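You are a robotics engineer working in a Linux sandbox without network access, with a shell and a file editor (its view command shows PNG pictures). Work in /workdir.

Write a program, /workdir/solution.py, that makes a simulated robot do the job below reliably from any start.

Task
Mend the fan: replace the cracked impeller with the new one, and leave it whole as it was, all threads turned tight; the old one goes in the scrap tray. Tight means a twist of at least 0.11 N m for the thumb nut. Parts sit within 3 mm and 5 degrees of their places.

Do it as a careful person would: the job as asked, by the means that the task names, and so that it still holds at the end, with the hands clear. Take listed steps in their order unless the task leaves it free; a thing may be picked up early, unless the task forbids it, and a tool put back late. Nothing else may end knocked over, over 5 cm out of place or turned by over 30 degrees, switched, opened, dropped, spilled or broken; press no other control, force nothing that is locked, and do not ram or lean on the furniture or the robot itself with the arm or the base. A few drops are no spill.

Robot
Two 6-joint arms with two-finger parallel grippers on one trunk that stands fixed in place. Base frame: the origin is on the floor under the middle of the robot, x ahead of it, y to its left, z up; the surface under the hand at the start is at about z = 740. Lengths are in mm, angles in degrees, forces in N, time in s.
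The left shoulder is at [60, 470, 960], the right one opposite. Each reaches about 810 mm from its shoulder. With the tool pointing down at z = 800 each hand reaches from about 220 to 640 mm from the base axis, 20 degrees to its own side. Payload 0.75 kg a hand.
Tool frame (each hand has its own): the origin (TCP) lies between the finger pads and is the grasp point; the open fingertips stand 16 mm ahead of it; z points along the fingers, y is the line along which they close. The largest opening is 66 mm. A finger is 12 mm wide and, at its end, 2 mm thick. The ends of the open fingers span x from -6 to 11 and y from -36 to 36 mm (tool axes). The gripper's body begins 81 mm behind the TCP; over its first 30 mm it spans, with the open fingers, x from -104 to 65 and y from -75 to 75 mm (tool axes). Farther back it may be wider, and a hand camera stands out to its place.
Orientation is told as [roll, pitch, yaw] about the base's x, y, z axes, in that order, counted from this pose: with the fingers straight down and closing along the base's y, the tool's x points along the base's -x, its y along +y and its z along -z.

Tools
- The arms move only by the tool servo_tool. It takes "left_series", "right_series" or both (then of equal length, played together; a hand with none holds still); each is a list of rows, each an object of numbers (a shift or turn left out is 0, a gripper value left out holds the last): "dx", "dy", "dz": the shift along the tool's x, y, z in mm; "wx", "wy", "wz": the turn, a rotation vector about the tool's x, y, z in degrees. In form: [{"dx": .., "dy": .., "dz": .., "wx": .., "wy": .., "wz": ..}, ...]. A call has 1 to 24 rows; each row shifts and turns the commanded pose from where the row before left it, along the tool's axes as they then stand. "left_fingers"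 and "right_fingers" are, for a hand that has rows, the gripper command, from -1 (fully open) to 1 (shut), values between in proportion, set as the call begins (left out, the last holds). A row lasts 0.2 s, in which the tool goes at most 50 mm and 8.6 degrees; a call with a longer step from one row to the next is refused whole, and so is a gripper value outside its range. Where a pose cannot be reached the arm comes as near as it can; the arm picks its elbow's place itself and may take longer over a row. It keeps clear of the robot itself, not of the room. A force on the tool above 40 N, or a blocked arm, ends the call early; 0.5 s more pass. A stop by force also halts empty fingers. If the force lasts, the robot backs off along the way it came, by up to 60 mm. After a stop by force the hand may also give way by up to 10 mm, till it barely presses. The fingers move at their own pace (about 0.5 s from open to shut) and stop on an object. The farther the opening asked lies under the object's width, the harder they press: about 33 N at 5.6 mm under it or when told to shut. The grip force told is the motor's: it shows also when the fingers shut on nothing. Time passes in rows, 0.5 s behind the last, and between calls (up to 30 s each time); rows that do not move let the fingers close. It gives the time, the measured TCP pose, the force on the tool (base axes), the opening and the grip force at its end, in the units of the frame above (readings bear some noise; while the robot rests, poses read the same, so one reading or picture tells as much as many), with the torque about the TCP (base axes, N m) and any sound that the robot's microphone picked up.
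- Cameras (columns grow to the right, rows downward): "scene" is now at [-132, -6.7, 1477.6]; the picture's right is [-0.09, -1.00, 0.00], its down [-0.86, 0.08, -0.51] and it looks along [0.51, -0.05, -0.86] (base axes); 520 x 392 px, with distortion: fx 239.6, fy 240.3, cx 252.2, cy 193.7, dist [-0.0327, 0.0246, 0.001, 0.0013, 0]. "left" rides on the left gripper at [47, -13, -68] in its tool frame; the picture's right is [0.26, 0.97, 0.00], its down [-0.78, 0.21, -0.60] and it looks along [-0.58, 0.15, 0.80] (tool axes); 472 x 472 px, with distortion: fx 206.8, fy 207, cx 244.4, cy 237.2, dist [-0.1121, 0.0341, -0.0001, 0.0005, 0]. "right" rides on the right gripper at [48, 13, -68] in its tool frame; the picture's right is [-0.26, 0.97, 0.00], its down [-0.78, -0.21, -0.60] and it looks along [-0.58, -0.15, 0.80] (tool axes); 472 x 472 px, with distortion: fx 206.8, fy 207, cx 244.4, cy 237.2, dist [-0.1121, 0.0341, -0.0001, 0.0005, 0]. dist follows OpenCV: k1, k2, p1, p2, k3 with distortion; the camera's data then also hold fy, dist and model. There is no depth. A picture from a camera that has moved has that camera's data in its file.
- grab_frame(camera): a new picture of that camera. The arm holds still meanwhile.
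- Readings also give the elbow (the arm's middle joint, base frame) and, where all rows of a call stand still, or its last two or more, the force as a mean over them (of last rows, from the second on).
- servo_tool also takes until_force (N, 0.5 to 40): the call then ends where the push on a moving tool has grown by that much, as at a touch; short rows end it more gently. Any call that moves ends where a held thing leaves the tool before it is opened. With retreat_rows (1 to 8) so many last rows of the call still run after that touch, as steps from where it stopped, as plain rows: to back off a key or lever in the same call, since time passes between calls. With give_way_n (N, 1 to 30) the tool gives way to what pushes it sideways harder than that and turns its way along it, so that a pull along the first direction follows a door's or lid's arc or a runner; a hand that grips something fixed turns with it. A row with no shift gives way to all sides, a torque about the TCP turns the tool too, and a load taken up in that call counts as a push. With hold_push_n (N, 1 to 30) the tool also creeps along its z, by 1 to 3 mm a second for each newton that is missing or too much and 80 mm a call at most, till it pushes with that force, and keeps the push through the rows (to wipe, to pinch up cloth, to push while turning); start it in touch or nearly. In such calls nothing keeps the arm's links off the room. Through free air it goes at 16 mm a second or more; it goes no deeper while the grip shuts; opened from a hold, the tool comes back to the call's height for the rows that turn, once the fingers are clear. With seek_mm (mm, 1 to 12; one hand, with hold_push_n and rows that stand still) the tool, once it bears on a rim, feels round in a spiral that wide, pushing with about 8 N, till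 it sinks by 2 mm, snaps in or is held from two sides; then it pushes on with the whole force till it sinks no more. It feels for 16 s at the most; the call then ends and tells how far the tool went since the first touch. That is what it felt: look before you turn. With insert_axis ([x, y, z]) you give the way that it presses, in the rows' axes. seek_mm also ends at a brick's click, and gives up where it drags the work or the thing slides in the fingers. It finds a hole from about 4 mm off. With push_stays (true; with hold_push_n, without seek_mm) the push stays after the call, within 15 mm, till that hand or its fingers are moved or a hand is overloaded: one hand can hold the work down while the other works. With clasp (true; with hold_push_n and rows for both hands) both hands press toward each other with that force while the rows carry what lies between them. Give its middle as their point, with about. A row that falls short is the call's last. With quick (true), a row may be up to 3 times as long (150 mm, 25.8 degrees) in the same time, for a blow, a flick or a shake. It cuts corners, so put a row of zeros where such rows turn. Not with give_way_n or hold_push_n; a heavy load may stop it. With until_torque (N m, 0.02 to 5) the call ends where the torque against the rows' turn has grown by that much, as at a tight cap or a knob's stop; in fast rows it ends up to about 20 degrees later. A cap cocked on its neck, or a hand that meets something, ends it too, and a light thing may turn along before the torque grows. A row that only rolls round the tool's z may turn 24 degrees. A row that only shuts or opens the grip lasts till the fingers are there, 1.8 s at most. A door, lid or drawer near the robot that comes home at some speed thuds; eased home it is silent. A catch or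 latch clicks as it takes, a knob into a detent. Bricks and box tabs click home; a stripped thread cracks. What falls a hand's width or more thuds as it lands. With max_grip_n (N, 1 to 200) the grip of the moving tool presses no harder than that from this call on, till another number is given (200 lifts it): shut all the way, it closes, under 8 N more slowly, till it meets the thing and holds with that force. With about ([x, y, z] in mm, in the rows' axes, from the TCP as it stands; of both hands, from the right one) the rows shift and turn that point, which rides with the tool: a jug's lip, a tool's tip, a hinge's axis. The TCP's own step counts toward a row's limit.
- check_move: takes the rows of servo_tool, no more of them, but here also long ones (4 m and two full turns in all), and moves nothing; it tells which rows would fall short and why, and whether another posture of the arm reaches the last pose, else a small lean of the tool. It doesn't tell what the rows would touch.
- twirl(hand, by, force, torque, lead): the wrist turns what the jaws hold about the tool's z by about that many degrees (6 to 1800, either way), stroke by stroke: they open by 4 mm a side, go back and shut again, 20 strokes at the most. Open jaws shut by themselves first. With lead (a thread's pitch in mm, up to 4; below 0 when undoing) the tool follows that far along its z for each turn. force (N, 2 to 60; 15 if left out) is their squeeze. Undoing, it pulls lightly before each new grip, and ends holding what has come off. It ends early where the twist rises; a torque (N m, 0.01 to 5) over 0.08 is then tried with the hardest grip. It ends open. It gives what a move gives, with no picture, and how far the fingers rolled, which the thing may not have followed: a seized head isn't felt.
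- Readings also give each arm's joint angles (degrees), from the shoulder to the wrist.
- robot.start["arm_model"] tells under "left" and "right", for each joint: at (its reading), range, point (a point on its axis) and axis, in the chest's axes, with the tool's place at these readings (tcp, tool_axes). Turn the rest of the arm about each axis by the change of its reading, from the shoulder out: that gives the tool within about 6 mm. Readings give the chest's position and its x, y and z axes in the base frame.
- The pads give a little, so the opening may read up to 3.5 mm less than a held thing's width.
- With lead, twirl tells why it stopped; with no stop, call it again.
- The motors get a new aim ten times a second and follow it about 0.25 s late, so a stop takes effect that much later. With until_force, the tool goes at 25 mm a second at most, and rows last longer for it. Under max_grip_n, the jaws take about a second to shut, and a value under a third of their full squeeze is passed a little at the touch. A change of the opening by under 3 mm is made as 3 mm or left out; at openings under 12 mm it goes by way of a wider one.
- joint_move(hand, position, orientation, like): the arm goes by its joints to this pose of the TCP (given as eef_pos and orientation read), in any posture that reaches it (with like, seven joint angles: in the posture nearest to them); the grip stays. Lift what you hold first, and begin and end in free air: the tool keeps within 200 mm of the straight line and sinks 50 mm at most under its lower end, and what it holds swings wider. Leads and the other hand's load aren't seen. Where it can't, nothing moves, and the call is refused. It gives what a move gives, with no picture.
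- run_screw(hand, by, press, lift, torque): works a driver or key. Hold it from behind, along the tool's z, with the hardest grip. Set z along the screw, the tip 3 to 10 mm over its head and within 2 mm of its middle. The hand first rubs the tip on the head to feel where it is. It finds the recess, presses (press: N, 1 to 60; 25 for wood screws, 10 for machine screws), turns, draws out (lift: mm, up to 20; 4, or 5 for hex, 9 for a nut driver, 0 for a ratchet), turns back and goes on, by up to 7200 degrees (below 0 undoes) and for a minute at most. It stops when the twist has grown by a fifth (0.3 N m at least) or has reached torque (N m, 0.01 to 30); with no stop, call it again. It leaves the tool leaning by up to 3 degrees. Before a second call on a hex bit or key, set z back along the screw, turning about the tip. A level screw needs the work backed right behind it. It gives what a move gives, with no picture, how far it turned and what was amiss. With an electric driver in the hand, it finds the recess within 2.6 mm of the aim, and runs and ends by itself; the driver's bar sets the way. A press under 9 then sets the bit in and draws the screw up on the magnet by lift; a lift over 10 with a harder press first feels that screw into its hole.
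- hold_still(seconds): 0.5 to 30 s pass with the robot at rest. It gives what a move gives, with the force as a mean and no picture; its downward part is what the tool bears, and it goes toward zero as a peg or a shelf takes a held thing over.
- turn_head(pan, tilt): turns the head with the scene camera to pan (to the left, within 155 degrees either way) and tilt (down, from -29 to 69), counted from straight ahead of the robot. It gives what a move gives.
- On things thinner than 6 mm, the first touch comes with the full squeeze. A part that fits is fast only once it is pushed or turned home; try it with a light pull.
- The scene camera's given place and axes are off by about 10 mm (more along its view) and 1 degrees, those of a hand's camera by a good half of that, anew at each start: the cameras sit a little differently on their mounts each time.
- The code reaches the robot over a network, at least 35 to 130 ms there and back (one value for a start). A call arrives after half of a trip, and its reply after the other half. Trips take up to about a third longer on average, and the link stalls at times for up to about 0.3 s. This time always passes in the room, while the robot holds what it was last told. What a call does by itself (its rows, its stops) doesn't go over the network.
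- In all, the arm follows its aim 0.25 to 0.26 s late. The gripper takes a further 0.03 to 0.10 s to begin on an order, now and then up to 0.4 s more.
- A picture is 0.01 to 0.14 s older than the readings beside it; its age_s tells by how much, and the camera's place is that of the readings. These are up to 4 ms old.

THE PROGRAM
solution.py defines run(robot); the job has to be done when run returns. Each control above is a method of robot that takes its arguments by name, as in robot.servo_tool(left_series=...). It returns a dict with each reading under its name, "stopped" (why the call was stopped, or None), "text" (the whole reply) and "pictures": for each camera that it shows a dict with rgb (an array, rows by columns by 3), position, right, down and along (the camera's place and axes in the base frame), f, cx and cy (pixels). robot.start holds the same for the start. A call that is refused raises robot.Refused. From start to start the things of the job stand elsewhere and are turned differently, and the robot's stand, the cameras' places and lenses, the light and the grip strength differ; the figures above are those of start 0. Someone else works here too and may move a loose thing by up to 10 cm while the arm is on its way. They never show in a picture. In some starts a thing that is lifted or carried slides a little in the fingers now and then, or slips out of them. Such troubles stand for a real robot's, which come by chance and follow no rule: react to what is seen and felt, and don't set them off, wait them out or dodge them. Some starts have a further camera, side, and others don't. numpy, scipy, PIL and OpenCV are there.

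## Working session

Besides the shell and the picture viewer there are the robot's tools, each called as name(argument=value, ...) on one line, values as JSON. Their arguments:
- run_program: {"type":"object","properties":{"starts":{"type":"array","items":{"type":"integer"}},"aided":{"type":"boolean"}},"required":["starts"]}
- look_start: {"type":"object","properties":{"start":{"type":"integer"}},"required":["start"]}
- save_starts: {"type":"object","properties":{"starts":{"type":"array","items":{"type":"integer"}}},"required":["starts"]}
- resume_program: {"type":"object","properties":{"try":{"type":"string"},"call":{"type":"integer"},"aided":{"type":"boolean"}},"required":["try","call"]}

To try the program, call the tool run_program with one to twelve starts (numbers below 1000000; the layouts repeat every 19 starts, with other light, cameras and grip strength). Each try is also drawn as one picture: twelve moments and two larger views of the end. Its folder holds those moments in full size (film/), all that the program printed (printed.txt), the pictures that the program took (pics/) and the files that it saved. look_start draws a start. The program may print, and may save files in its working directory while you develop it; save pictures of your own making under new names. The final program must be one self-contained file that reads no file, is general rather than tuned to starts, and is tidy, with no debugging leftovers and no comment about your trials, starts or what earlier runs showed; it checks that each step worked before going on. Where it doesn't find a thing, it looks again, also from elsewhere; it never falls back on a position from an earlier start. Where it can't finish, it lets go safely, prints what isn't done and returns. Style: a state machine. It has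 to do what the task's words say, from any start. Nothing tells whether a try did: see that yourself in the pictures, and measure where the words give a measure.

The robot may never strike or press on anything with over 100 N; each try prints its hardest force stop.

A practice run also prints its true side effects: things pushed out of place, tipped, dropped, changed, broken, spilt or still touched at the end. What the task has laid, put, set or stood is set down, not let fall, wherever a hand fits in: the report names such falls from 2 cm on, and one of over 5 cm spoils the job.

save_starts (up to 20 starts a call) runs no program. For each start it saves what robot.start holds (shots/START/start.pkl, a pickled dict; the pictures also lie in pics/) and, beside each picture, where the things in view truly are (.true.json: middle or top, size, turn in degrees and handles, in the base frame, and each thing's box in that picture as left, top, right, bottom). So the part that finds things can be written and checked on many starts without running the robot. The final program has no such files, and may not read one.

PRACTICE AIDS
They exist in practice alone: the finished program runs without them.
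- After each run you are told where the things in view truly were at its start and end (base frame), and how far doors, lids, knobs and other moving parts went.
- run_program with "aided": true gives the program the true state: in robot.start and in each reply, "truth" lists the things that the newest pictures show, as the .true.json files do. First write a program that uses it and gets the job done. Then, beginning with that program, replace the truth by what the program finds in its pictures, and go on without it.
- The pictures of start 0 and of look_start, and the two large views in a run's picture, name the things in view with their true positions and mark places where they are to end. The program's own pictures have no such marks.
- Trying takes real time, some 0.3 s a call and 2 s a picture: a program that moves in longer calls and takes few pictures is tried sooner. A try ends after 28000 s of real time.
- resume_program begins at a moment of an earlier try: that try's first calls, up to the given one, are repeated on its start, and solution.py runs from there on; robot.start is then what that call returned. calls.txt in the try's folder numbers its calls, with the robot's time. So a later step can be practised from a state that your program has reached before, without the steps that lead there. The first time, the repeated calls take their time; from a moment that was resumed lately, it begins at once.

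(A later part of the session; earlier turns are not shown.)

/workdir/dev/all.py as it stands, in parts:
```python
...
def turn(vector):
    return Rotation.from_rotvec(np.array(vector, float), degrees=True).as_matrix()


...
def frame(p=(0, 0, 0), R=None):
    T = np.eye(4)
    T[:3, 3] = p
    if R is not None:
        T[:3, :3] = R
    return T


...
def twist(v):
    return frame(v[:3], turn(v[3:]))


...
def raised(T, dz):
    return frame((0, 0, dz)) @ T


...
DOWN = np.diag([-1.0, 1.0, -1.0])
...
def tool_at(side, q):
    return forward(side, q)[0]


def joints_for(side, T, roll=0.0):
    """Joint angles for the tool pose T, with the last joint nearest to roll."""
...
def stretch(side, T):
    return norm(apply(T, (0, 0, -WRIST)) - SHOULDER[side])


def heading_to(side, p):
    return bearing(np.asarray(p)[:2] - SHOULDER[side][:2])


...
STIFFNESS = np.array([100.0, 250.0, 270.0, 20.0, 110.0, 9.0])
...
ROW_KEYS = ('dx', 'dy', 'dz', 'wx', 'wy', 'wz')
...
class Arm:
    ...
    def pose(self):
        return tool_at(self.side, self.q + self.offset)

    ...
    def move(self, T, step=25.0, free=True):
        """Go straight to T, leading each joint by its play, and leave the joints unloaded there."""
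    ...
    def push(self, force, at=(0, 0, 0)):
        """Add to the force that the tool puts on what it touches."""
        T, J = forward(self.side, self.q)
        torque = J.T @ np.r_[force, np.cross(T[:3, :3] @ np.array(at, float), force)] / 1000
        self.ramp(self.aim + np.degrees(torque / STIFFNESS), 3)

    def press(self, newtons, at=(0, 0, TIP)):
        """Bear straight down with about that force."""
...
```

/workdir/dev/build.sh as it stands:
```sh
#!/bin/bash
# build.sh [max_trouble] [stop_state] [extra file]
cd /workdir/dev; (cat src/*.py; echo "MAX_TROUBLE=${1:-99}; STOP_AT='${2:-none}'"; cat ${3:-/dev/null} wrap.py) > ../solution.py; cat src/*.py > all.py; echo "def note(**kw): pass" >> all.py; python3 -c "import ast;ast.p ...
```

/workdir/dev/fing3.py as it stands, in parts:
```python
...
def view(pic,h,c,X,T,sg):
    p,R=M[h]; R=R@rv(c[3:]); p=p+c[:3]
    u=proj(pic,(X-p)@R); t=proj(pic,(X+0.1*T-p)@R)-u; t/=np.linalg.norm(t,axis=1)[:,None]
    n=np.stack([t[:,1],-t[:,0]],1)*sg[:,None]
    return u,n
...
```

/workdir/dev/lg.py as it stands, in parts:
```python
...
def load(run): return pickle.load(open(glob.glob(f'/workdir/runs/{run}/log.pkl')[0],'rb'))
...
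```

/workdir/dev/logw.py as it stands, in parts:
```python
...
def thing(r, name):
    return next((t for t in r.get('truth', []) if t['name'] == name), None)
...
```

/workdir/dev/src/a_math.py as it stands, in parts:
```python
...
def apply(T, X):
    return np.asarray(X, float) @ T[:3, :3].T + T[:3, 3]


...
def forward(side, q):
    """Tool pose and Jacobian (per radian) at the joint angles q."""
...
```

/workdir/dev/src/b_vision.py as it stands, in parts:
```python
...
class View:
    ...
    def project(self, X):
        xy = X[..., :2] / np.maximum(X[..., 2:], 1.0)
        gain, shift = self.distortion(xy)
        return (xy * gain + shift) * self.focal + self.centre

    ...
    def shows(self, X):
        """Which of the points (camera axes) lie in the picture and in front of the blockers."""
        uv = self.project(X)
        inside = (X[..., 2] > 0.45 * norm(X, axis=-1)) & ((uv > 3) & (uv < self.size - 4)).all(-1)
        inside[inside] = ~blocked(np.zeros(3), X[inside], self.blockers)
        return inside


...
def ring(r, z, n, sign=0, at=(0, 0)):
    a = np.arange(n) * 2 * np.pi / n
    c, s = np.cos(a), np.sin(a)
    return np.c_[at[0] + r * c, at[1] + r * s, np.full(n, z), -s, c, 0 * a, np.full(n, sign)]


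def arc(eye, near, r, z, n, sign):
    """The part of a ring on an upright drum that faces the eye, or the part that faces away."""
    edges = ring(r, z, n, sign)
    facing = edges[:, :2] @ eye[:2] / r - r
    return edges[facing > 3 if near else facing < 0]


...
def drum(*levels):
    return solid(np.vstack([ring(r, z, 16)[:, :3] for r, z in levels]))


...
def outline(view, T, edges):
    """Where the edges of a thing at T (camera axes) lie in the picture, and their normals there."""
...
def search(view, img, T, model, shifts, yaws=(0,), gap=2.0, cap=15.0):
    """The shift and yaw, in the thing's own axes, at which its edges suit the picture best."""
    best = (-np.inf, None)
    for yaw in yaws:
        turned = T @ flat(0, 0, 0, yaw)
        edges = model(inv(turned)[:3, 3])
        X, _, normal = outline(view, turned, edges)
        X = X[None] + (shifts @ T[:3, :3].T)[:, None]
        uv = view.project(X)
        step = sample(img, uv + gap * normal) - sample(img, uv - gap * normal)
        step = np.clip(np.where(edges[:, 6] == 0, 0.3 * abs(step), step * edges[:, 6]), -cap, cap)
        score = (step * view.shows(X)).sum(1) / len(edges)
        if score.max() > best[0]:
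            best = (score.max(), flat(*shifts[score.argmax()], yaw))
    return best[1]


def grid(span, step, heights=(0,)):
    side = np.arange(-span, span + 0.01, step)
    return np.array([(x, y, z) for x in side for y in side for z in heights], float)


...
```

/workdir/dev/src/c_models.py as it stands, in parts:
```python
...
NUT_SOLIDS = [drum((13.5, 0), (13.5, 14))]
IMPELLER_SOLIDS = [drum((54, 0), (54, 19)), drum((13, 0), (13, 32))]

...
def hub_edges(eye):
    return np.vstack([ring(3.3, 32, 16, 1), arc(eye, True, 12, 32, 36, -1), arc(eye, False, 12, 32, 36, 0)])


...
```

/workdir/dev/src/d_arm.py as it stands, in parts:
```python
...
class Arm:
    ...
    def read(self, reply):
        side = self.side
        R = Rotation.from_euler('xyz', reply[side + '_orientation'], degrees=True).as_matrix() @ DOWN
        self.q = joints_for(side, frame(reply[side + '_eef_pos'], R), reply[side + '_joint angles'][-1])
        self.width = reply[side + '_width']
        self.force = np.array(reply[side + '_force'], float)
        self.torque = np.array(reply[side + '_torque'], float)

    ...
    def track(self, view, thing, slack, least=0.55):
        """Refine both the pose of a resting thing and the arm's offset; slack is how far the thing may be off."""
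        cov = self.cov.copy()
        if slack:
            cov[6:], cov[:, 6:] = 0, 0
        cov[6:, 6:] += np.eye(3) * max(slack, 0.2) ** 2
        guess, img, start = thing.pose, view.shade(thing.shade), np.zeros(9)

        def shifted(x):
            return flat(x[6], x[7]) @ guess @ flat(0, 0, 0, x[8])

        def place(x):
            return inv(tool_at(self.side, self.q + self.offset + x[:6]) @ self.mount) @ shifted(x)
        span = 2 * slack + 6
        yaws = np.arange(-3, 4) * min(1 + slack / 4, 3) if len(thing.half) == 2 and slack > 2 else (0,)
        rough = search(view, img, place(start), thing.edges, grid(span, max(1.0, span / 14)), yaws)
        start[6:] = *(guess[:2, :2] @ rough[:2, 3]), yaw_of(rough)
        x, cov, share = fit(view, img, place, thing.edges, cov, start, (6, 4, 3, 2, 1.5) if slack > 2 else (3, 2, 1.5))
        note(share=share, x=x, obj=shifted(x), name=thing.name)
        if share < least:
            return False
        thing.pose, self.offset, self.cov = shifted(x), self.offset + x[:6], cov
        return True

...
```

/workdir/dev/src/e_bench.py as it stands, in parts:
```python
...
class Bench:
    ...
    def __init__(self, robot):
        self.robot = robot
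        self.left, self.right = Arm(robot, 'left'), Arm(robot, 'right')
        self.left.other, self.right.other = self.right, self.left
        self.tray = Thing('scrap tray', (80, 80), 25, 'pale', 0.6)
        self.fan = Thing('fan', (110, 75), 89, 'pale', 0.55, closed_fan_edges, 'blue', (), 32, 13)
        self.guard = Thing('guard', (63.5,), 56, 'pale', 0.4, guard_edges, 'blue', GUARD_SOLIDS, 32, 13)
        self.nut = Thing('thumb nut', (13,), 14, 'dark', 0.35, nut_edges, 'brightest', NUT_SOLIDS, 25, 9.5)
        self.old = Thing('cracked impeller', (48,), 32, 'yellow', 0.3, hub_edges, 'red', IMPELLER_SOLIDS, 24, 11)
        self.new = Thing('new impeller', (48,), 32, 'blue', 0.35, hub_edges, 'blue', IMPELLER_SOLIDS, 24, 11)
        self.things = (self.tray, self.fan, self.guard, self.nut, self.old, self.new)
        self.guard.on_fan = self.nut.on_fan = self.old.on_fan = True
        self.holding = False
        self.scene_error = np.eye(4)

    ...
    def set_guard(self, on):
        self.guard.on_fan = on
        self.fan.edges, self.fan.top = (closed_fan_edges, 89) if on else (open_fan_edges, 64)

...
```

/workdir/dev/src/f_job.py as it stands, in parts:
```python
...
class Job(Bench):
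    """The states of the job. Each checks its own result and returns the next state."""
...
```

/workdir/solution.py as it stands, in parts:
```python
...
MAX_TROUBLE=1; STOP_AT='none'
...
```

```bash
cd /workdir/dev && python3 - <<'E'
import re
def sub(f,a,b,n=1):
    s=open(f).read(); assert s.count(a)>=1,(f,a); open(f,'w').write(s.replace(a,b) if n==0 else s.replace(a,b,n))
sub('src/c_models.py',"ring(3.3, 32, 16, 1), arc(eye, True, 12, 32, 36, -1), arc(eye, False, 12, 32, 36, 0)","ring(3.6, 32, 16, 1), arc(eye, True, 12.85, 32, 36, -1), arc(eye, False, 12.85, 32, 36, 0)")
sub('src/c_models.py',"drum((13, 0), (13, 32))","drum((14, 0), (14, 32))")
sub('src/e_bench.py',"IMPELLER_SOLIDS, 24, 11)","IMPELLER_SOLIDS, 26, 11)",0)
sub('src/d_arm.py',"""        rough = search(view, img, place(start), thing.edges, grid(span, max(1.0, span / 14)), yaws)
""","""        heights = np.arange(-8, 9, 4) if slack > 6 else (0,)
        rough = search(view, img, place(start), thing.edges, grid(span, max(1.0, span / 14), heights), yaws)
        start[:6] = np.degrees(np.linalg.solve(forward(self.side, self.q)[1], (0, 0, -rough[2, 3], 0, 0, 0)))
""")
sub('src/b_vision.py',"""        X, _, normal = outline(view, turned, edges)
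        X = X[None] + (shifts @ T[:3, :3].T)[:, None]
        uv = view.project(X)
""","""        edges = edges[view.shows(apply(turned, edges[:, :3]))]
        X, _, normal = outline(view, turned, edges)
        uv = view.project(X[None] + (shifts @ T[:3, :3].T)[:, None])
""")
sub('src/b_vision.py',"score = (step * view.shows(X)).sum(1) / len(edges)","score = step.sum(1) / max(len(edges), 1)")
E
cat > sub.py <<'E'
def sub(f,a,b,n=1):
    f='/workdir/dev/src/'+{'a':'a_math.py','b':'b_vision.py','c':'c_models.py','d':'d_arm.py','e':'e_bench.py','f':'f_job.py'}.get(f,f)
    s=open(f).read(); assert s.count(a)>=1,(f,a); assert n==0 or s.count(a)==1,('multi',f,a); open(f,'w').write(s.replace(a,b))
E
cat > wrap.py <<'E'

import pickle, time, traceback, sys, copy, base64
_LOG = []
def _snapshot(job):
    plain = lambda o: {k: copy.deepcopy(v) for k, v in vars(o).items() if isinstance(v, (np.ndarray, float, int, bool, str, type(None)))}
    return dict(job=plain(job), arms=[plain(a) for a in (job.left, job.right)], things=[plain(t) for t in job.things])
def note(**kw):
    if 'state' in kw: kw['snap'] = _snapshot(sys._getframe(1).f_locals['job'])
    if _LOG: _LOG[-1][3].setdefault('n', []).append(kw)
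    if 'trouble' in kw:
        print('   at call', len(_LOG) - 1)
        if sum('trouble' in k for e in _LOG for k in e[3].get('n', [])) >= MAX_TROUBLE: raise SystemExit
    if kw.get('state') == STOP_AT: raise SystemExit
class Logged:
    def __init__(self, robot):
        self.r = robot; self.start = robot.start; self.Refused = robot.Refused; _LOG.clear(); _LOG.append(('start', {}, robot.start, {}))
        if 'RESUME' in globals():
            self.start = dict(RESUME['start'])
    def __getattr__(self, name):
        def call(**kw):
            t = time.process_time(); x = getattr(self.r, name)(**kw); _LOG.append((name, kw, x, {'cpu': t})); return x
        return call
if 'RESUME_B64' in globals():
    RESUME = pickle.loads(base64.b64decode(RESUME_B64))
    def look_around(self):
        s = RESUME['snap']; vars(self).update(s['job'])
        for o, d in zip((self.left, self.right) + self.things, s['arms'] + s['things']): vars(o).update(d)
        self.set_guard(self.guard.on_fan); self.calibrated = {self.left, self.right}
        return getattr(self, RESUME['state'])
    Job.look_around = look_around
_run = run
def run(robot):
    t0 = time.time()
    try: _run(Logged(robot))
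    except SystemExit: pass
    except Exception: print(traceback.format_exc()[-700:])
    finally:
        pickle.dump(_LOG, open('log.pkl', 'wb')); print('real', round(time.time() - t0), 'calls', len(_LOG) - 1, 'cpu', round(time.process_time()))
E
cat > resume.py <<'E'
# resume.py RUN STATE -> writes /tmp/resume_extra.py and prints the call
import sys,base64
from lg import *
L=load(sys.argv[1])
for i,e in enumerate(L):
    for d in e[3].get('n',[]):
        if d.get('state')==sys.argv[2]:
            st={k:v for k,v in L[0][2].items() if k not in('pictures','truth')}
            st['pictures']={c:{k:v for k,v in p.items() if k!='rgb'} for c,p in L[0][2]['pictures'].items()}
            open('/tmp/resume_extra.py','w').write("RESUME_B64=%r\n"%base64.b64encode(pickle.dumps(dict(start=st,snap=d['snap'],state=d['state']))))
            print('call',i); sys.exit()
E
sed -i "s/HIDE={/HIDE={'snap',/" lg.py
./build.sh 1
```

```text
(no output)
```

run_program(starts=[0,1,2,3], aided=true)

```text
start 0: the program ran to its end; ended at 406 s after 233 calls; force stops 0; side effects: none; picture: runs/017_start0/film.png
truly, at the start (base frame, mm): fan housing middle [441.0, -162.0, 768.0], turned -146.0 degrees; new impeller middle [499.0, -401.0, 756.0], turned -47.0 degrees; thumb nut middle [441.0, -162.0, 797.0], turned -146.0 degrees; fan guard middle [441.0, -162.0, 801.0], turned -146.0 degrees; cracked impeller middle [440.0, -163.0, 774.0], turned -146.0 degrees; fan scrap top [470.0, 188.0, 744.0], turned -116.0 degrees; scrap tray middle [470.0, 188.0, 752.0], turned -116.0 degrees
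truly, at the end (base frame, mm): fan housing middle [402.0, -65.0, 768.0], turned 168.0 degrees; new impeller middle [499.0, -401.0, 756.0], turned -47.0 degrees; thumb nut middle [516.0, -247.0, 747.0], turned -65.0 degrees; fan guard middle [365.0, -252.0, 768.0], turned 158.0 degrees; cracked impeller middle [401.0, -65.0, 774.0], turned 168.0 degrees; fan scrap top [470.0, 188.0, 744.0], turned -116.0 degrees; scrap tray middle [470.0, 188.0, 752.0], turned -116.0 degrees
scrap_old: the fingers landed on something at the cracked impeller
   at call 233
real 477 calls 233 cpu 7

start 1: the program ran to its end; ended at 136 s after 76 calls; force stops 1, the hardest at 40 N; side effects: fan guard is still touched; picture: runs/017_start1/film.png
truly, at the start (base frame, mm): fan housing middle [473.0, -42.0, 768.0], turned -67.0 degrees; new impeller middle [517.0, -302.0, 756.0], turned 33.0 degrees; thumb nut middle [473.0, -42.0, 797.0], turned -67.0 degrees; fan guard middle [473.0, -42.0, 801.0], turned -67.0 degrees; cracked impeller middle [474.0, -44.0, 774.0], turned -67.0 degrees; fan scrap top [384.0, 333.0, 744.0], turned -124.0 degrees; scrap tray middle [384.0, 333.0, 752.0], turned -124.0 degrees
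truly, at the end (base frame, mm): fan housing middle [411.0, -59.0, 768.0], turned -79.0 degrees; new impeller middle [517.0, -302.0, 756.0], turned 33.0 degrees; thumb nut middle [411.0, -59.0, 797.0], turned -79.0 degrees; fan guard middle [411.0, -54.0, 810.0], turned -78.0 degrees; cracked impeller middle [411.0, -60.0, 774.0], turned -79.0 degrees; fan scrap top [384.0, 333.0, 744.0], turned -124.0 degrees; scrap tray middle [384.0, 333.0, 752.0], turned -124.0 degrees; leaflet middle [791.0, 80.0, 873.0], turned -91.0 degrees
pull_guard: stopped in row 3 (left hand): the force on the tool passed its limit at 40 N (the readings are from after the stop)
   at call 76
real 144 calls 76 cpu 5

start 2: the program ran to its end; ended at 85 s after 46 calls; force stops 1, the hardest at 40 N; side effects: fan guard is still touched; picture: runs/017_start2/film.png
truly, at the start (base frame, mm): fan housing middle [406.0, -72.0, 768.0], turned -103.0 degrees; new impeller middle [605.0, -328.0, 756.0], turned -45.0 degrees; thumb nut middle [406.0, -72.0, 797.0], turned -103.0 degrees; fan guard middle [406.0, -72.0, 801.0], turned -103.0 degrees; cracked impeller middle [406.0, -74.0, 774.0], turned -103.0 degrees; fan scrap top [441.0, 309.0, 744.0], turned -59.0 degrees
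truly, at the end (base frame, mm): fan housing middle [407.0, -72.0, 768.0], turned -103.0 degrees; new impeller middle [605.0, -328.0, 756.0], turned -45.0 degrees; thumb nut middle [407.0, -72.0, 797.0], turned -102.0 degrees; fan guard middle [410.0, -70.0, 810.0], turned -102.0 degrees; cracked impeller middle [407.0, -73.0, 774.0], turned -103.0 degrees; fan scrap top [441.0, 309.0, 744.0], turned -59.0 degrees; scrap tray middle [441.0, 309.0, 752.0], turned -59.0 degrees; leaflet middle [835.0, -36.0, 873.0], turned -97.0 degrees
pull_guard: stopped in row 3 (left hand): the force on the tool passed its limit at 40 N (the readings are from after the stop)
   at call 46
real 96 calls 46 cpu 4

start 3: the program ran to its end; ended at 149 s after 86 calls; force stops 1, the hardest at 40 N; side effects: fan guard is still touched; picture: runs/017_start3/film.png
truly, at the start (base frame, mm): fan housing middle [446.0, 49.0, 768.0], turned -111.0 degrees; new impeller middle [456.0, -224.0, 756.0], turned -4.0 degrees; thumb nut middle [446.0, 49.0, 797.0], turned -111.0 degrees; fan guard middle [446.0, 49.0, 801.0], turned -111.0 degrees; cracked impeller middle [446.0, 48.0, 774.0], turned -111.0 degrees; fan scrap top [530.0, 404.0, 744.0], turned -57.0 degrees; scrap tray middle [530.0, 404.0, 752.0], turned -57.0 degrees
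truly, at the end (base frame, mm): fan housing middle [357.0, -22.0, 768.0], turned -99.0 degrees; new impeller middle [456.0, -224.0, 756.0], turned -4.0 degrees; thumb nut middle [357.0, -22.0, 797.0], turned -99.0 degrees; fan guard middle [360.0, -22.0, 810.0], turned -99.0 degrees; cracked impeller middle [357.0, -24.0, 774.0], turned -99.0 degrees; fan scrap top [530.0, 404.0, 744.0], turned -57.0 degrees; scrap tray middle [530.0, 404.0, 752.0], turned -57.0 degrees
pull_guard: stopped in row 1 (left hand): the force on the tool passed its limit at 40 N (the readings are from after the stop)
   at call 86
real 161 calls 86 cpu 5
```

```bash
cd /workdir/dev && cat > ff.py <<'E'
# both arms' forces for a range of calls
from lg import *
L=load(sys.argv[1]); a,b=int(sys.argv[2]),int(sys.argv[3])
for i,(name,kw,r,nt) in enumerate(L):
    if a<=i<=b and name=='servo_tool':
        s='left' if 'left_series' in kw else 'right'
        heard=' '.join(l for l in r.get('text','').split('\n') if l.startswith('heard'))
        print(i,s[0]+str(len(kw[s+'_series'])),'L',np.array(r['left_eef_pos']),np.array(r['left_force']),'R',np.array(r['right_eef_pos']),np.array(r['right_force']),r['right_width'],heard,(r['stopped'] or '')[:40])
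E
python3 ff.py 017_start1 52 76; echo; python3 ff.py 017_start2 32 46; echo; python3 ff.py 017_start3 72 86
```

```text
52 l3 L [358.8   6.9 760.1] [ 1.4 -1.  10.4] R [ 397.7 -474.5  953.7] [-0.9  0.7 -0.4] 66.0  
53 l3 L [359.   7. 760.] [-0.2 -0.5 20.7] R [ 397.7 -474.5  953.7] [-0.8  0.   0.1] 66.0  
54 l3 L [359.    7.1 760.1] [ 2.4 -3.2 21.8] R [ 397.7 -474.5  953.6] [-0.3 -0.7  0.9] 66.0  
55 l3 L [359.2   7.1 759.9] [-1.   0.5 30.3] R [ 397.7 -474.5  953.6] [-0.6  0.3  0. ] 66.0  
56 r24 L [359.3   7.1 759.9] [-0.5  1.6 32.6] R [412.9 -49.8 907.7] [-3.4 -5.4  0.2] 66.0  
57 r4 L [359.3   7.1 759.9] [-0.6  1.3 32.5] R [412.9 -50.  909.1] [-1.2 -2.9 -1.1] 66.0  
59 r8 L [359.3   7.  759.9] [-0.4  1.1 32.5] R [410.8 -50.4 868.5] [-2.4 -3.4 -1.6] 66.0  
60 r4 L [359.3   7.  759.9] [-1.1  1.  32.6] R [411.  -50.4 868.7] [ 0.2  1.5 -0.2] 52.0  
62 r6 L [359.3   7.  759.9] [-0.4  2.2 33.5] R [411.1 -50.8 849.3] [ 1.2  2.6 -1.2] 52.0  
63 r5 L [359.3   7.  759.9] [-1.3  1.  31.9] R [410.9 -50.9 846.2] [-3.  -3.7 -0.8] 52.0  
64 r5 L [359.3   7.  759.9] [-0.3  1.4 32.7] R [409.1 -52.9 837.5] [-1.  -1.  -0.6] 52.0  
65 r5 L [359.3   7.  759.9] [-0.8  1.6 33.1] R [410.2 -51.3 832.2] [ 1.   1.6 -0.4] 52.0  
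67 r5 L [359.3   7.  759.9] [-0.3  1.1 32.5] R [409.7 -51.6 830.5] [-1.8 -2.3  0.1] 52.0  
68 r4 L [359.3   6.9 759.9] [-0.7  1.5 31.9] R [410.  -51.3 830.6] [ 2.   4.  -0.5] 30.5  
69 r3 L [359.2   6.9 759.9] [-1.6  1.7 33.5] R [410.  -51.3 830.7] [-2.2 -2.  -8.8] 30.5  
70 l3 L [359.1   6.9 760. ] [-1.1  1.  29.9] R [409.9 -51.3 830.7] [-1.7 -3.2 -7.7] 30.5  
71 r3 L [359.1   6.9 760. ] [-0.9 -0.4 29.4] R [410.  -51.3 830.7] [-0.3 -0.4 -9.1] 30.5  
72 r3 L [359.1   6.9 760. ] [-0.7  0.7 29.7] R [409.9 -51.3 830.8] [ -2.9  -2.2 -13.7] 30.5  
73 r3 L [359.2   7.  760. ] [ 1.1 -1.  28.1] R [410.2 -51.1 830.9] [  0.8   5.1 -12.2] 30.5  
74 r3 L [359.3   7.  760. ] [-0.2 -0.3 27.7] R [410.2 -50.6 831.3] [ -1.    5.2 -15.6] 30.5  
75 r3 L [359.4   7.1 760.4] [ 0.4  0.1 28.8] R [410.3 -50.4 831.7] [ -3.2   3.5 -18.9] 30.5  
76 r3 L [358.9   6.4 761.1] [ 1.3 -0.4 -0.6] R [413.5 -47.8 841. ] [-0.3  0.2  1.3] 30.5 heard: pop stopped in row 3 (left hand): the force 

32 r5 L [375.7   3.5 761.9] [-0.4  0.6 29.9] R [410.  -74.1 843.8] [-0.4 -1.  -0.1] 51.9  
33 r5 L [375.7   3.5 761.9] [-0.5  0.8 29.9] R [409.6 -74.2 839.6] [2.  2.  0.6] 51.9  
34 r5 L [375.7   3.5 761.9] [-0.6  1.4 29.6] R [409.3 -73.1 833. ] [0.4 0.2 0.1] 51.9  
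35 r5 L [375.7   3.5 761.9] [ 0.7  1.5 29.9] R [408.7 -73.4 831.9] [0.1 0.4 0.3] 51.9  
37 r5 L [375.7   3.5 761.9] [-0.9  1.5 29.7] R [408.8 -73.2 831.6] [-0.3 -1.5 -0.3] 51.9  
38 r5 L [375.7   3.5 761.9] [ 0.4  0.2 29.7] R [410.7 -74.1 831.8] [-2.6 -2.8 -0.7] 51.9  
39 r5 L [375.7   3.5 761.9] [ 0.8  0.2 29.1] R [409.6 -73.9 830.3] [-0.3 -2.1  0. ] 51.9  
40 r4 L [375.7   3.5 761.9] [-0.1 -0.2 29. ] R [409.4 -74.1 830.4] [0.1 0.1 1.9] 30.4  
41 r3 L [375.7   3.5 761.9] [-1.   1.7 30.5] R [409.4 -74.1 830.4] [-3.3 -1.6 -7.2] 30.4  
42 r3 L [375.7   3.5 761.9] [-0.7  0.5 30.7] R [409.4 -74.1 830.4] [-0.9  0.2 -6.1] 30.4  
43 r3 L [375.7   3.5 761.9] [-0.8  2.1 31.3] R [409.4 -74.  830.4] [ -2.   -3.2 -11.7] 30.4  
44 r3 L [375.7   3.5 761.9] [-0.9  1.1 32. ] R [409.3 -74.  830.4] [  0.4   1.5 -14.2] 30.4  
45 r3 L [375.7   3.5 762. ] [-1.   1.6 31. ] R [409.4 -73.8 830.7] [ -3.    0.9 -18.2] 30.4  
46 r3 L [375.2   3.  762.4] [-0.5  0.9 -0.5] R [412.7 -71.9 839.9] [0.7 0.5 2. ] 30.4 heard: pop stopped in row 3 (left hand): the force 

72 r5 L [319.2  50.5 764.8] [ 0.6  0.8 24.7] R [353.9 -14.2 845.1] [2.1 3.1 0.2] 52.0  
73 r5 L [319.2  50.5 764.8] [ 0.3  1.6 25.5] R [353.8 -13.3 839. ] [ 1.8  3.1 -0.7] 52.0  
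74 r5 L [319.2  50.5 764.8] [ 0.4  0.4 26.4] R [354.5 -13.8 833.8] [ 0.  -1.1  0.1] 52.0  
75 r5 L [319.2  50.5 764.8] [-0.3  1.4 25.7] R [354.4 -14.  833.8] [-1.  -0.6 -0.9] 52.0  
77 r5 L [319.2  50.5 764.8] [ 0.9  0.9 24.8] R [353.3 -14.6 829.7] [-1.5 -1.4 -1.2] 52.0  
78 r5 L [319.2  50.5 764.8] [ 0.1  1.8 24.7] R [353.3 -14.2 831.6] [-1.8 -1.9 -1.2] 52.0  
79 r4 L [319.3  50.5 764.7] [ 1.   1.4 26.7] R [353.2 -14.3 831.7] [-2.  -3.8  0.5] 30.4  
80 r3 L [319.2  50.5 764.8] [ 0.3  1.2 26.2] R [353.2 -14.3 831.8] [-2.6 -2.  -4.1] 30.4  
81 r3 L [319.2  50.5 764.8] [ 0.5  1.8 26.9] R [353.2 -14.4 831.8] [-3.2 -4.7 -8.4] 30.4  
82 r3 L [319.2  50.5 764.8] [-0.7  2.4 27.4] R [353.3 -14.4 831.9] [ -1.8  -2.2 -11.5] 30.4  
83 r3 L [319.3  50.5 764.8] [-0.1  1.5 26. ] R [353.6 -14.3 832. ] [ -0.8   0.5 -10.7] 30.4  
84 r3 L [319.3  50.5 764.8] [-0.6  2.2 27.1] R [353.7 -14.1 832.1] [  1.7   1.  -13.4] 30.4  
85 r3 L [319.5  50.6 764.9] [-0.1  2.  28. ] R [353.9 -14.  832.5] [ -2.3  -0.2 -16. ] 30.4  
86 r3 L [318.9  49.4 766.3] [-0.4  0.6  1.5] R [357.4 -13.2 840.5] [1.  0.  1.5] 30.4 heard: pop stopped in row 1 (left hand): the force 
```

```bash
cd /workdir/dev && python3 lg.py 017_start0 222 233 a cracked housing | cut -c1-260
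```

```text
222 l4 [477.9 189.7 929. ] F[ 0.8 -1.6 -0.9] w66.0    using:402,-65,768,y168,t0 eller:401,-65,774,y168,t0
223 L spot=(scrap tray 0.96 (466.0 189.0 740.0 y65.0)) using:402,-65,768,y168,t0 eller:401,-65,774,y168,t0
224 l15 F[ 2.9 -4.5  0.6] w66.0 goal=(406.9 -62.0 889.4 y123.1) pose=(404.5 -63.7 885.7 y123.1)   using:402,-65,768,y168,t0 eller:401,-65,774,y168,t0
225 L spot=(fan 0.91 (418.0 -63.0 740.0 y165.0)) share=1.00 obj=(408.9 -57.8 740.0 y-12.6) using:402,-65,768,y168,t0 eller:401,-65,774,y168,t0
226 l9 F[-1.1  1.3 -1. ] w66.0 goal=(407.9 -56.2 827.6 y123.5) pose=(407.4 -56.2 831.0 y123.4)   using:402,-65,768,y168,t0 eller:401,-65,774,y168,t0
227 l4 [398.9 -63.9 833. ] F[ 1.3 -1.3 -0.5] w45.9    using:402,-65,768,y168,t0 eller:401,-65,774,y168,t0
228 L share=0.97 obj=(408.8 -57.6 740.0 y-12.4) using:402,-65,768,y168,t0 eller:401,-65,774,y168,t0
229 l6 F[ 0.1 -1.1 -1.3] w45.9 goal=(407.8 -56.1 811.6 y123.7) pose=(406.2 -54.8 810.2 y123.7)   using:402,-65,768,y168,t0 eller:401,-65,774,y168,t0
230 l5 F[-0.1 -1.2 -0.3] w45.9 goal=(407.8 -56.1 811.6 y123.7) pose=(409.4 -57.3 814.7 y123.6)   using:402,-65,768,y168,t0 eller:401,-65,774,y168,t0
231 l5 F[-2.9  2.5 -2.3] w45.9 goal=(407.8 -56.1 811.6 y123.7) pose=(407.7 -54.8 809.8 y123.8)   using:402,-65,768,y168,t0 eller:401,-65,774,y168,t0
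232 l5 F[-3.6  5.6 -0.5] w45.9 goal=(407.8 -56.1 803.8 y123.7) pose=(407.8 -54.7 806.4 y123.8)   using:402,-65,768,y168,t0 eller:401,-65,774,y168,t0
233 l5 F[-4.5  6.8  1.5] w45.9 goal=(407.8 -56.1 797.8 y123.7) pose=(408.0 -57.9 807.4 y123.8) trouble=the fingers landed on something at the cracked impeller   using:402,-65,768,y168,t0 eller:401,-65,774,y168,t0
```

```bash
cd /workdir/dev && cat > jj.py <<'E'
# joint level view: commanded (integrated rows) against read
from lg import *
np.set_printoptions(precision=2,suppress=True,linewidth=220)
L=load(sys.argv[1]); a,b=int(sys.argv[2]),int(sys.argv[3]); side=sys.argv[4]
def rd(r):
    R=Rotation.from_euler('xyz',r[side+'_orientation'],degrees=True).as_matrix()@DOWN
    return joints_for(side,frame(r[side+'_eef_pos'],R),r[side+'_joint angles'][-1])
aim=rd(L[0][2]); T=tool_at(side,aim)
for i,(name,kw,r,nt) in enumerate(L):
    if name!='servo_tool': continue
    rows=kw.get(side+'_series',[]); hist=[]
    for row in rows:
        T=T@twist(np.array([row[k] for k in ROW_KEYS])); aim=joints_for(side,T,aim[5]); hist.append(aim)
    q=rd(r)
    if rows and a<=i<=b:
        tr=[d['trail'] for d in nt.get('n',[]) if 'trail' in d]
        print(i,'q',q,'led',(hist[-2] if len(hist)>1 else hist[-1])-q,'end',aim-q, 'bias',tr[0][:3,0] if tr else '','play',tr[0][:3,1] if tr else '','str',round(stretch(side,tool_at(side,q))))
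    if r['stopped']: aim=q; T=tool_at(side,q)
E
python3 jj.py 017_start0 220 233 left
```

```text
220 q [ 38.44  24.61  83.69   4.92  62.5  -37.23] led [ 0.38  0.23  0.41 -0.15 -1.48 -4.87] end [-0.3   0.83 -1.03 -0.5   0.4   0.16] bias  play  str 489
221 q [33.03 30.91 70.17  2.09 77.81  2.69] led [ 0.09  0.43 -0.33 -0.86 -0.1   0.52] end [ 0.27 -0.47  0.23 -0.81 -0.19  0.49] bias [ 0.27 -0.46  0.23] play [0.17 0.89 0.56] str 527
222 q [33.04 30.93 70.2   2.09 77.86  2.8 ] led [ 0.27 -0.48  0.21 -0.81 -0.25  0.38] end [ 0.27 -0.48  0.21 -0.81 -0.25  0.38] bias  play  str 527
224 q [57.09 50.15 45.91  1.68 62.8   3.14] led [ 0.08 -0.05 -0.09 -0.52 -0.33  0.02] end [-0.1  -0.93  0.47 -0.47 -0.24  0.04] bias [-0.   -0.88  0.44] play [0.1  0.88 0.56] str 578
226 q [57.06 54.8  46.79  1.95 61.27  2.95] led [-0.18  0.33 -0.09 -0.23 -0.67 -0.08] end [-0.08 -0.56  0.47 -0.28 -0.57  0.03] bias [-0.04 -0.71  0.46] play [0.13 0.88 0.56] str 577
227 q [57.05 54.82 46.76  1.95 61.28  2.94] led [-0.07 -0.57  0.5  -0.28 -0.59  0.04] end [-0.07 -0.57  0.5  -0.28 -0.59  0.04] bias  play  str 577
229 q [57.04 56.08 48.3   2.13 58.75  3.15] led [-0.23  0.31  0.53 -0.25 -0.53  0.09] end [-0.1  -0.57 -0.03 -0.39 -0.4  -0.02] bias [-0.06 -0.66  0.23] play [0.14 0.88 0.36] str 574
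230 q [56.91 56.36 47.    2.14 59.19  2.92] led [-0.13  0.09  0.69 -0.41 -0.84  0.09] end [ 0.01 -0.79  1.05 -0.41 -0.83  0.15] bias [-0.04 -0.7   0.41] play [0.13 0.88 0.23] str 577
231 q [56.95 56.36 47.82  2.04 58.96  3.11] led [ 0.12 -1.73  0.65 -0.3  -0.75  0.03] end [-0.01 -0.84  0.41 -0.28 -0.61 -0.02] bias [-0.03 -0.76  0.41] play [0.14 0.94 0.23] str 575
232 q [56.93 56.42 48.41  2.01 58.1   3.18] led [-0.    0.58  0.39 -0.13 -0.91 -0.14] end [-0.02 -0.36  0.16 -0.27 -0.76 -0.11] bias [-0.03 -0.76  0.41] play [0.14 0.94 0.23] str 574
233 q [57.08 56.51 48.17  2.02 57.55  3.28] led [-0.    0.98  0.38 -0.15 -1.06 -0.24] end [-0.14  0.04  0.62 -0.29 -0.92 -0.21] bias [-0.03 -0.76  0.41] play [0.14 0.94 0.23] str 575
```

```bash
cd /workdir/dev && cat > an3.py <<'E'
from lg import *
np.set_printoptions(precision=2,suppress=True,linewidth=220)
D=[]
for run in ['016_start0','017_start0','017_start1','017_start2','017_start3']:
  L=load(run)
  for side in ('left','right'):
    def rd(r):
        R=Rotation.from_euler('xyz',r[side+'_orientation'],degrees=True).as_matrix()@DOWN
        return joints_for(side,frame(r[side+'_eef_pos'],R),r[side+'_joint angles'][-1])
    aim=rd(L[0][2]); T=tool_at(side,aim); q=aim.copy()
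    for i,(name,kw,r,nt) in enumerate(L):
        if name!='servo_tool': continue
        rows=kw.get(side+'_series',[]); hist=[]; q0=q
        for row in rows:
            T=T@twist(np.array([row[k] for k in ROW_KEYS])); aim=joints_for(side,T,aim[5]); hist.append(aim)
        q=rd(r)
        if rows and not r['stopped']:
            Tq,J=forward(side,q); tau=J.T@np.r_[np.array(r[side+'_force']),np.array(r[side+'_torque'])*1000]/1000
            D.append((run,side,i,q0,q,hist[-2] if len(hist)>1 else hist[-1],aim,tau,stretch(side,Tq),any('goal' in d for d in nt.get('n',[])),len(rows)))
        if r['stopped']: aim=q; T=tool_at(side,q)
import pickle; pickle.dump(D,open('/tmp/D.pkl','wb'))
for d in D:
    if d[1]=='left' and d[0].endswith('start0') and d[9] and d[2]>200: print(d[0][:3],d[2],d[10],'dq',(d[4]-d[3])[1:3],'led',(d[5]-d[4])[1:3],'end',(d[6]-d[4])[1:3],'tau/k',np.degrees(-d[7]/STIFFNESS)[1:3],'diff',(d[6]-d[4]+np.degrees(d[7]/STIFFNESS))[[0,1,2,4]],round(d[8]))
E
python3 an3.py
```

```text
016 205 11 dq [-10.99   9.12] led [-1.37  0.33] end [-0.54 -0.16] tau/k [-0.03 -0.01] diff [-0.1  -0.51 -0.15  0.4 ] 396
016 208 10 dq [-8.32 -1.66] led [-1.03 -0.71] end [-0.2  -0.23] tau/k [-0.08  0.03] diff [ 0.   -0.12 -0.26  0.39] 403
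016 210 12 dq [  5.69 -12.24] led [ 0.43 -0.85] end [-0.39 -0.34] tau/k [0.02 0.2 ] diff [-0.06 -0.41 -0.54 -0.09] 522
016 213 15 dq [ 20.28 -27.42] led [0.04 0.5 ] end [-0.77  1.01] tau/k [-0.29 -0.47] diff [ 0.1  -0.48  1.48  0.13] 580
016 215 10 dq [5.83 0.83] led [-0.39  0.47] end [-1.19  0.97] tau/k [0.14 0.35] diff [-0.01 -1.34  0.62 -1.13] 579
016 218 6 dq [0.07 2.47] led [0.35 0.22] end [-0.46 -0.28] tau/k [-0.21 -0.27] diff [-0.11 -0.25 -0.01  0.25] 574
016 219 5 dq [ 0.22 -0.53] led [ 0.35 -0.3 ] end [-0.46 -0.13] tau/k [-0.12 -0.16] diff [ 0.   -0.34  0.03 -0.05] 575
016 220 5 dq [ 0.23 -0.46] led [ 0.22 -0.02] end [-0.59  0.23] tau/k [-0.2  -0.19] diff [-0.33 -0.39  0.42 -0.14] 576
016 221 5 dq [0.18 0.35] led [0.44 0.35] end [-0.37  0.1 ] tau/k [-0.01 -0.07] diff [-0.34 -0.35  0.18  0.02] 575
016 222 5 dq [0.52 0.6 ] led [ 0.4  -0.02] end [-0.41 -0.27] tau/k [0.2  0.32] diff [-0.18 -0.61 -0.59 -0.35] 574
016 223 5 dq [ 0.44 -0.16] led [ 0.38 -0.19] end [-0.43  0.05] tau/k [-0.07 -0.18] diff [ 0.24 -0.36  0.23  0.14] 575
016 225 5 dq [ 0.39 -0.05] led [ 0.06 -0.1 ] end [-0.75  0.14] tau/k [-0.1  -0.02] diff [-0.01 -0.64  0.17  0.02] 575
016 226 5 dq [ 0.02 -0.15] led [-1.61  0.03] end [-0.8   0.28] tau/k [-0.2  -0.23] diff [ 0.33 -0.6   0.51 -0.24] 575
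016 227 5 dq [-0.14  0.43] led [-1.57  0.11] end [-0.72 -0.14] tau/k [0.03 0.07] diff [ 0.03 -0.74 -0.21 -0.01] 574
016 228 5 dq [-0.02 -0.69] led [-0.69  0.28] end [-0.71  0.44] tau/k [-0.23 -0.26] diff [ 0.15 -0.48  0.7  -0.2 ] 576
016 229 5 dq [0.17 0.06] led [-0.01  0.58] end [-0.86  0.44] tau/k [-0.04 -0.07] diff [-0.1  -0.82  0.51 -0.48] 575
016 231 17 dq [-3.3  -2.61] led [-1.78 -0.25] end [-0.94 -0.07] tau/k [0.13 0.25] diff [ 0.12 -1.07 -0.33 -0.41] 580
016 233 5 dq [-0.17 -0.43] led [-1.88 -0.3 ] end [-1.04 -0.12] tau/k [-0.07  0.1 ] diff [ 0.15 -0.97 -0.23 -0.43] 580
016 234 14 dq [-29.1   51.74] led [-1.08  0.13] end [-0.2  -0.07] tau/k [-0.14  0.1 ] diff [ 0.14 -0.06 -0.17 -0.17] 446
016 235 10 dq [7.01 1.26] led [0.45 0.64] end [-0.42  0.44] tau/k [-0.03  0.14] diff [ 0.05 -0.38  0.3  -0.67] 442
016 236 5 dq [0.41 0.64] led [0.39 0.37] end [-0.44  0.17] tau/k [0.   0.04] diff [ 0.05 -0.45  0.12 -0.26] 439
016 237 5 dq [ 0.28 -0.  ] led [ 0.45 -0.02] end [-0.38  0.18] tau/k [-0.04  0.05] diff [-0.18 -0.33  0.13 -0.15] 439
016 238 5 dq [0.24 0.07] led [0.45 0.11] end [-0.37  0.15] tau/k [-0.06  0.04] diff [-0.08 -0.31  0.1  -0.53] 439
016 239 5 dq [0.31 0.03] led [ 0.39 -0.07] end [-0.44  0.13] tau/k [0.06 0.23] diff [-0.07 -0.5  -0.11 -0.35] 439
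016 240 5 dq [0.08 0.05] led [ 0.56 -0.1 ] end [-0.26  0.1 ] tau/k [-0.03  0.02] diff [ 0.07 -0.24  0.08 -0.17] 439
016 241 5 dq [ 0.07 -0.12] led [0.74 0.03] end [-0.09  0.23] tau/k [0.25 0.13] diff [-0.05 -0.33  0.1  -0.29] 439
016 245 9 dq [-4.31  0.01] led [-1.06 -0.7 ] end [-0.23 -0.49] tau/k [-0.3  -0.22] diff [-0.03  0.06 -0.28  0.51] 439
016 246 14 dq [  0.17 -25.62] led [ 0.32 -0.5 ] end [-0.5 -0.3] tau/k [-0.18 -0.09] diff [ 0.17 -0.32 -0.2   0.03] 520
016 249 16 dq [-42.75  55.42] led [-0.52 -0.29] end [ 0.3  -0.52] tau/k [0.03 0.11] diff [ 0.54  0.27 -0.63 -0.03] 316
017 216 10 dq [-11.56   8.82] led [-0.75  0.52] end [ 0.18 -0.04] tau/k [-0.13 -0.26] diff [-0.11  0.31  0.22 -0.17] 397
017 219 9 dq [-7.73 -1.79] led [-0.88 -0.7 ] end [ 0.04 -0.14] tau/k [-0.03  0.08] diff [ 0.38  0.07 -0.23  0.05] 405
017 221 12 dq [  6.3  -13.51] led [ 0.43 -0.33] end [-0.47  0.23] tau/k [0.1  0.31] diff [ 0.19 -0.57 -0.08 -0.68] 527
017 224 15 dq [ 19.22 -24.29] led [-0.05 -0.09] end [-0.93  0.47] tau/k [0.16 0.28] diff [-0.12 -1.1   0.19 -0.75] 578
017 226 9 dq [4.65 0.88] led [ 0.33 -0.09] end [-0.56  0.47] tau/k [-0.17 -0.14] diff [-0.01 -0.39  0.61 -0.43] 577
017 229 6 dq [1.26 1.55] led [0.31 0.53] end [-0.57 -0.03] tau/k [-0.18 -0.07] diff [ 0.09 -0.39  0.04 -0.39] 574
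017 230 5 dq [ 0.27 -1.31] led [0.09 0.69] end [-0.79  1.05] tau/k [-0.01  0.03] diff [ 0.27 -0.78  1.02 -0.91] 577
017 231 5 dq [0.01 0.82] led [-1.73  0.65] end [-0.84  0.41] tau/k [-0.43 -0.35] diff [ 0.39 -0.41  0.76 -0.24] 575
017 232 5 dq [0.06 0.59] led [0.58 0.39] end [-0.36  0.16] tau/k [-0.28 -0.39] diff [ 0.   -0.08  0.55 -0.14] 574
017 233 5 dq [ 0.09 -0.25] led [0.98 0.38] end [0.04 0.62] tau/k [-0.04 -0.33] diff [-0.08  0.08  0.94 -0.21] 575
```

```bash
cd /workdir/dev && cat > an4.py <<'E'
from lg import *
np.set_printoptions(precision=2,suppress=True,linewidth=220)
D=pickle.load(open('/tmp/D.pkl','rb'))
from collections import defaultdict
S=defaultdict(list)
for d in D: S[d[0],d[1]].append(d)
for lag in (1,2,3,5,8):
    out=[];cart=[]
    for k,ds in S.items():
        for i in range(lag,len(ds)):
            seg=ds[i-lag:i+1]
            if max(abs(s[4]-seg[0][4])[:5].max() for s in seg)>4 or max(abs(s[7][1]) for s in seg)>4: continue
            f=lambda d:(d[6]-d[4]+np.degrees(d[7]/STIFFNESS))
            e=f(seg[-1])-f(seg[0]); out.append(e); J=forward(k[1],seg[0][4])[1]; c=J@np.radians(e); 
            h=np.radians(heading_to(k[1],tool_at(k[1],seg[0][4])[:3,3])); R=turn((0,0,-np.degrees(h)))
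            cart.append(np.r_[R@c[:3],np.degrees(R@c[3:])])
    print(lag,len(out),np.std(out,0)/2**.5,np.std(cart,0)/2**.5)
# by kind of call
for kind in ('move','fingers/hold'):
    out=[]
    for k,ds in S.items():
        for a,b in zip(ds,ds[1:]):
            if abs(a[4]-b[4])[:5].max()>4: continue
            still=abs(b[6]-a[6]).max()<1e-4
            if still==(kind!='move'):
                f=lambda d:(d[6]-d[4]+np.degrees(d[7]/STIFFNESS)); out.append(f(b)-f(a))
    print(kind,len(out),np.std(out,0)/2**.5)
E
python3 an4.py
```

```text
1 439 [0.17 0.19 0.25 6.16 0.25 6.15] [1.8  2.44 2.39 0.33 0.48 0.26]
2 377 [0.16 0.21 0.28 0.44 0.25 0.33] [2.   2.4  2.66 0.32 0.52 0.27]
3 340 [0.17 0.21 0.29 0.42 0.24 0.3 ] [2.   2.47 2.73 0.31 0.52 0.27]
5 261 [0.18 0.21 0.3  0.43 0.25 0.33] [2.09 2.52 2.76 0.32 0.54 0.28]
8 185 [0.17 0.21 0.29 0.35 0.25 0.24] [2.05 2.49 2.6  0.32 0.52 0.29]
move 427 [ 0.17  0.21  0.27 18.54  0.25  6.24]
fingers/hold 73 [0.15 0.14 0.16 0.32 0.17 0.17]
```

```bash
cd /workdir/dev && python3 - <<'E'
from sub import sub
sub('d',"""            self.move(raised(T, z - T[2, 3]), free=False)
            if self.pose[2, 3] > z + lag:
                return True
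        return False
""","""            for _ in range(3):
                self.move(raised(T, z - T[2, 3]), free=False)
                if self.pose[2, 3] < z + lag:
                    break
            else:
                return True
        return False
""")
sub('f',"""        start, arm.heard = arm.pose, ''
        held = inv(start) @ guard.pose
        for _ in range(16):
            pull = -arm.force[2]
            if 'pop' in arm.heard or arm.pose[2, 3] > start[2, 3] + 12 or pull > 34:
                break
            sideways = 1.5 * (pull > 12) * np.array([np.cos(np.radians(away)), np.sin(np.radians(away))])
            arm.push((*sideways, 3.5))
            note(pull=-arm.force[2])
            if self.left.force[2] > 33:
                self.left.press(28)
""","""        start, arm.heard = arm.pose, ''
        held = inv(start) @ guard.pose
        with suppress(Stopped):
            for _ in range(16):
                pull = -arm.force[2]
                if 'pop' in arm.heard or arm.pose[2, 3] > start[2, 3] + 12 or pull > 34:
                    break
                sideways = 1.5 * (pull > 12) * np.array([np.cos(np.radians(away)), np.sin(np.radians(away))])
                arm.push((*sideways, 3.5))
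                note(pull=-arm.force[2])
                if self.left.force[2] > 33:
                    self.left.press(28)
""")
sub('a',"import cv2\n","from contextlib import suppress\n\nimport cv2\n")
E
./build.sh 1
```

```text
(no output)
```

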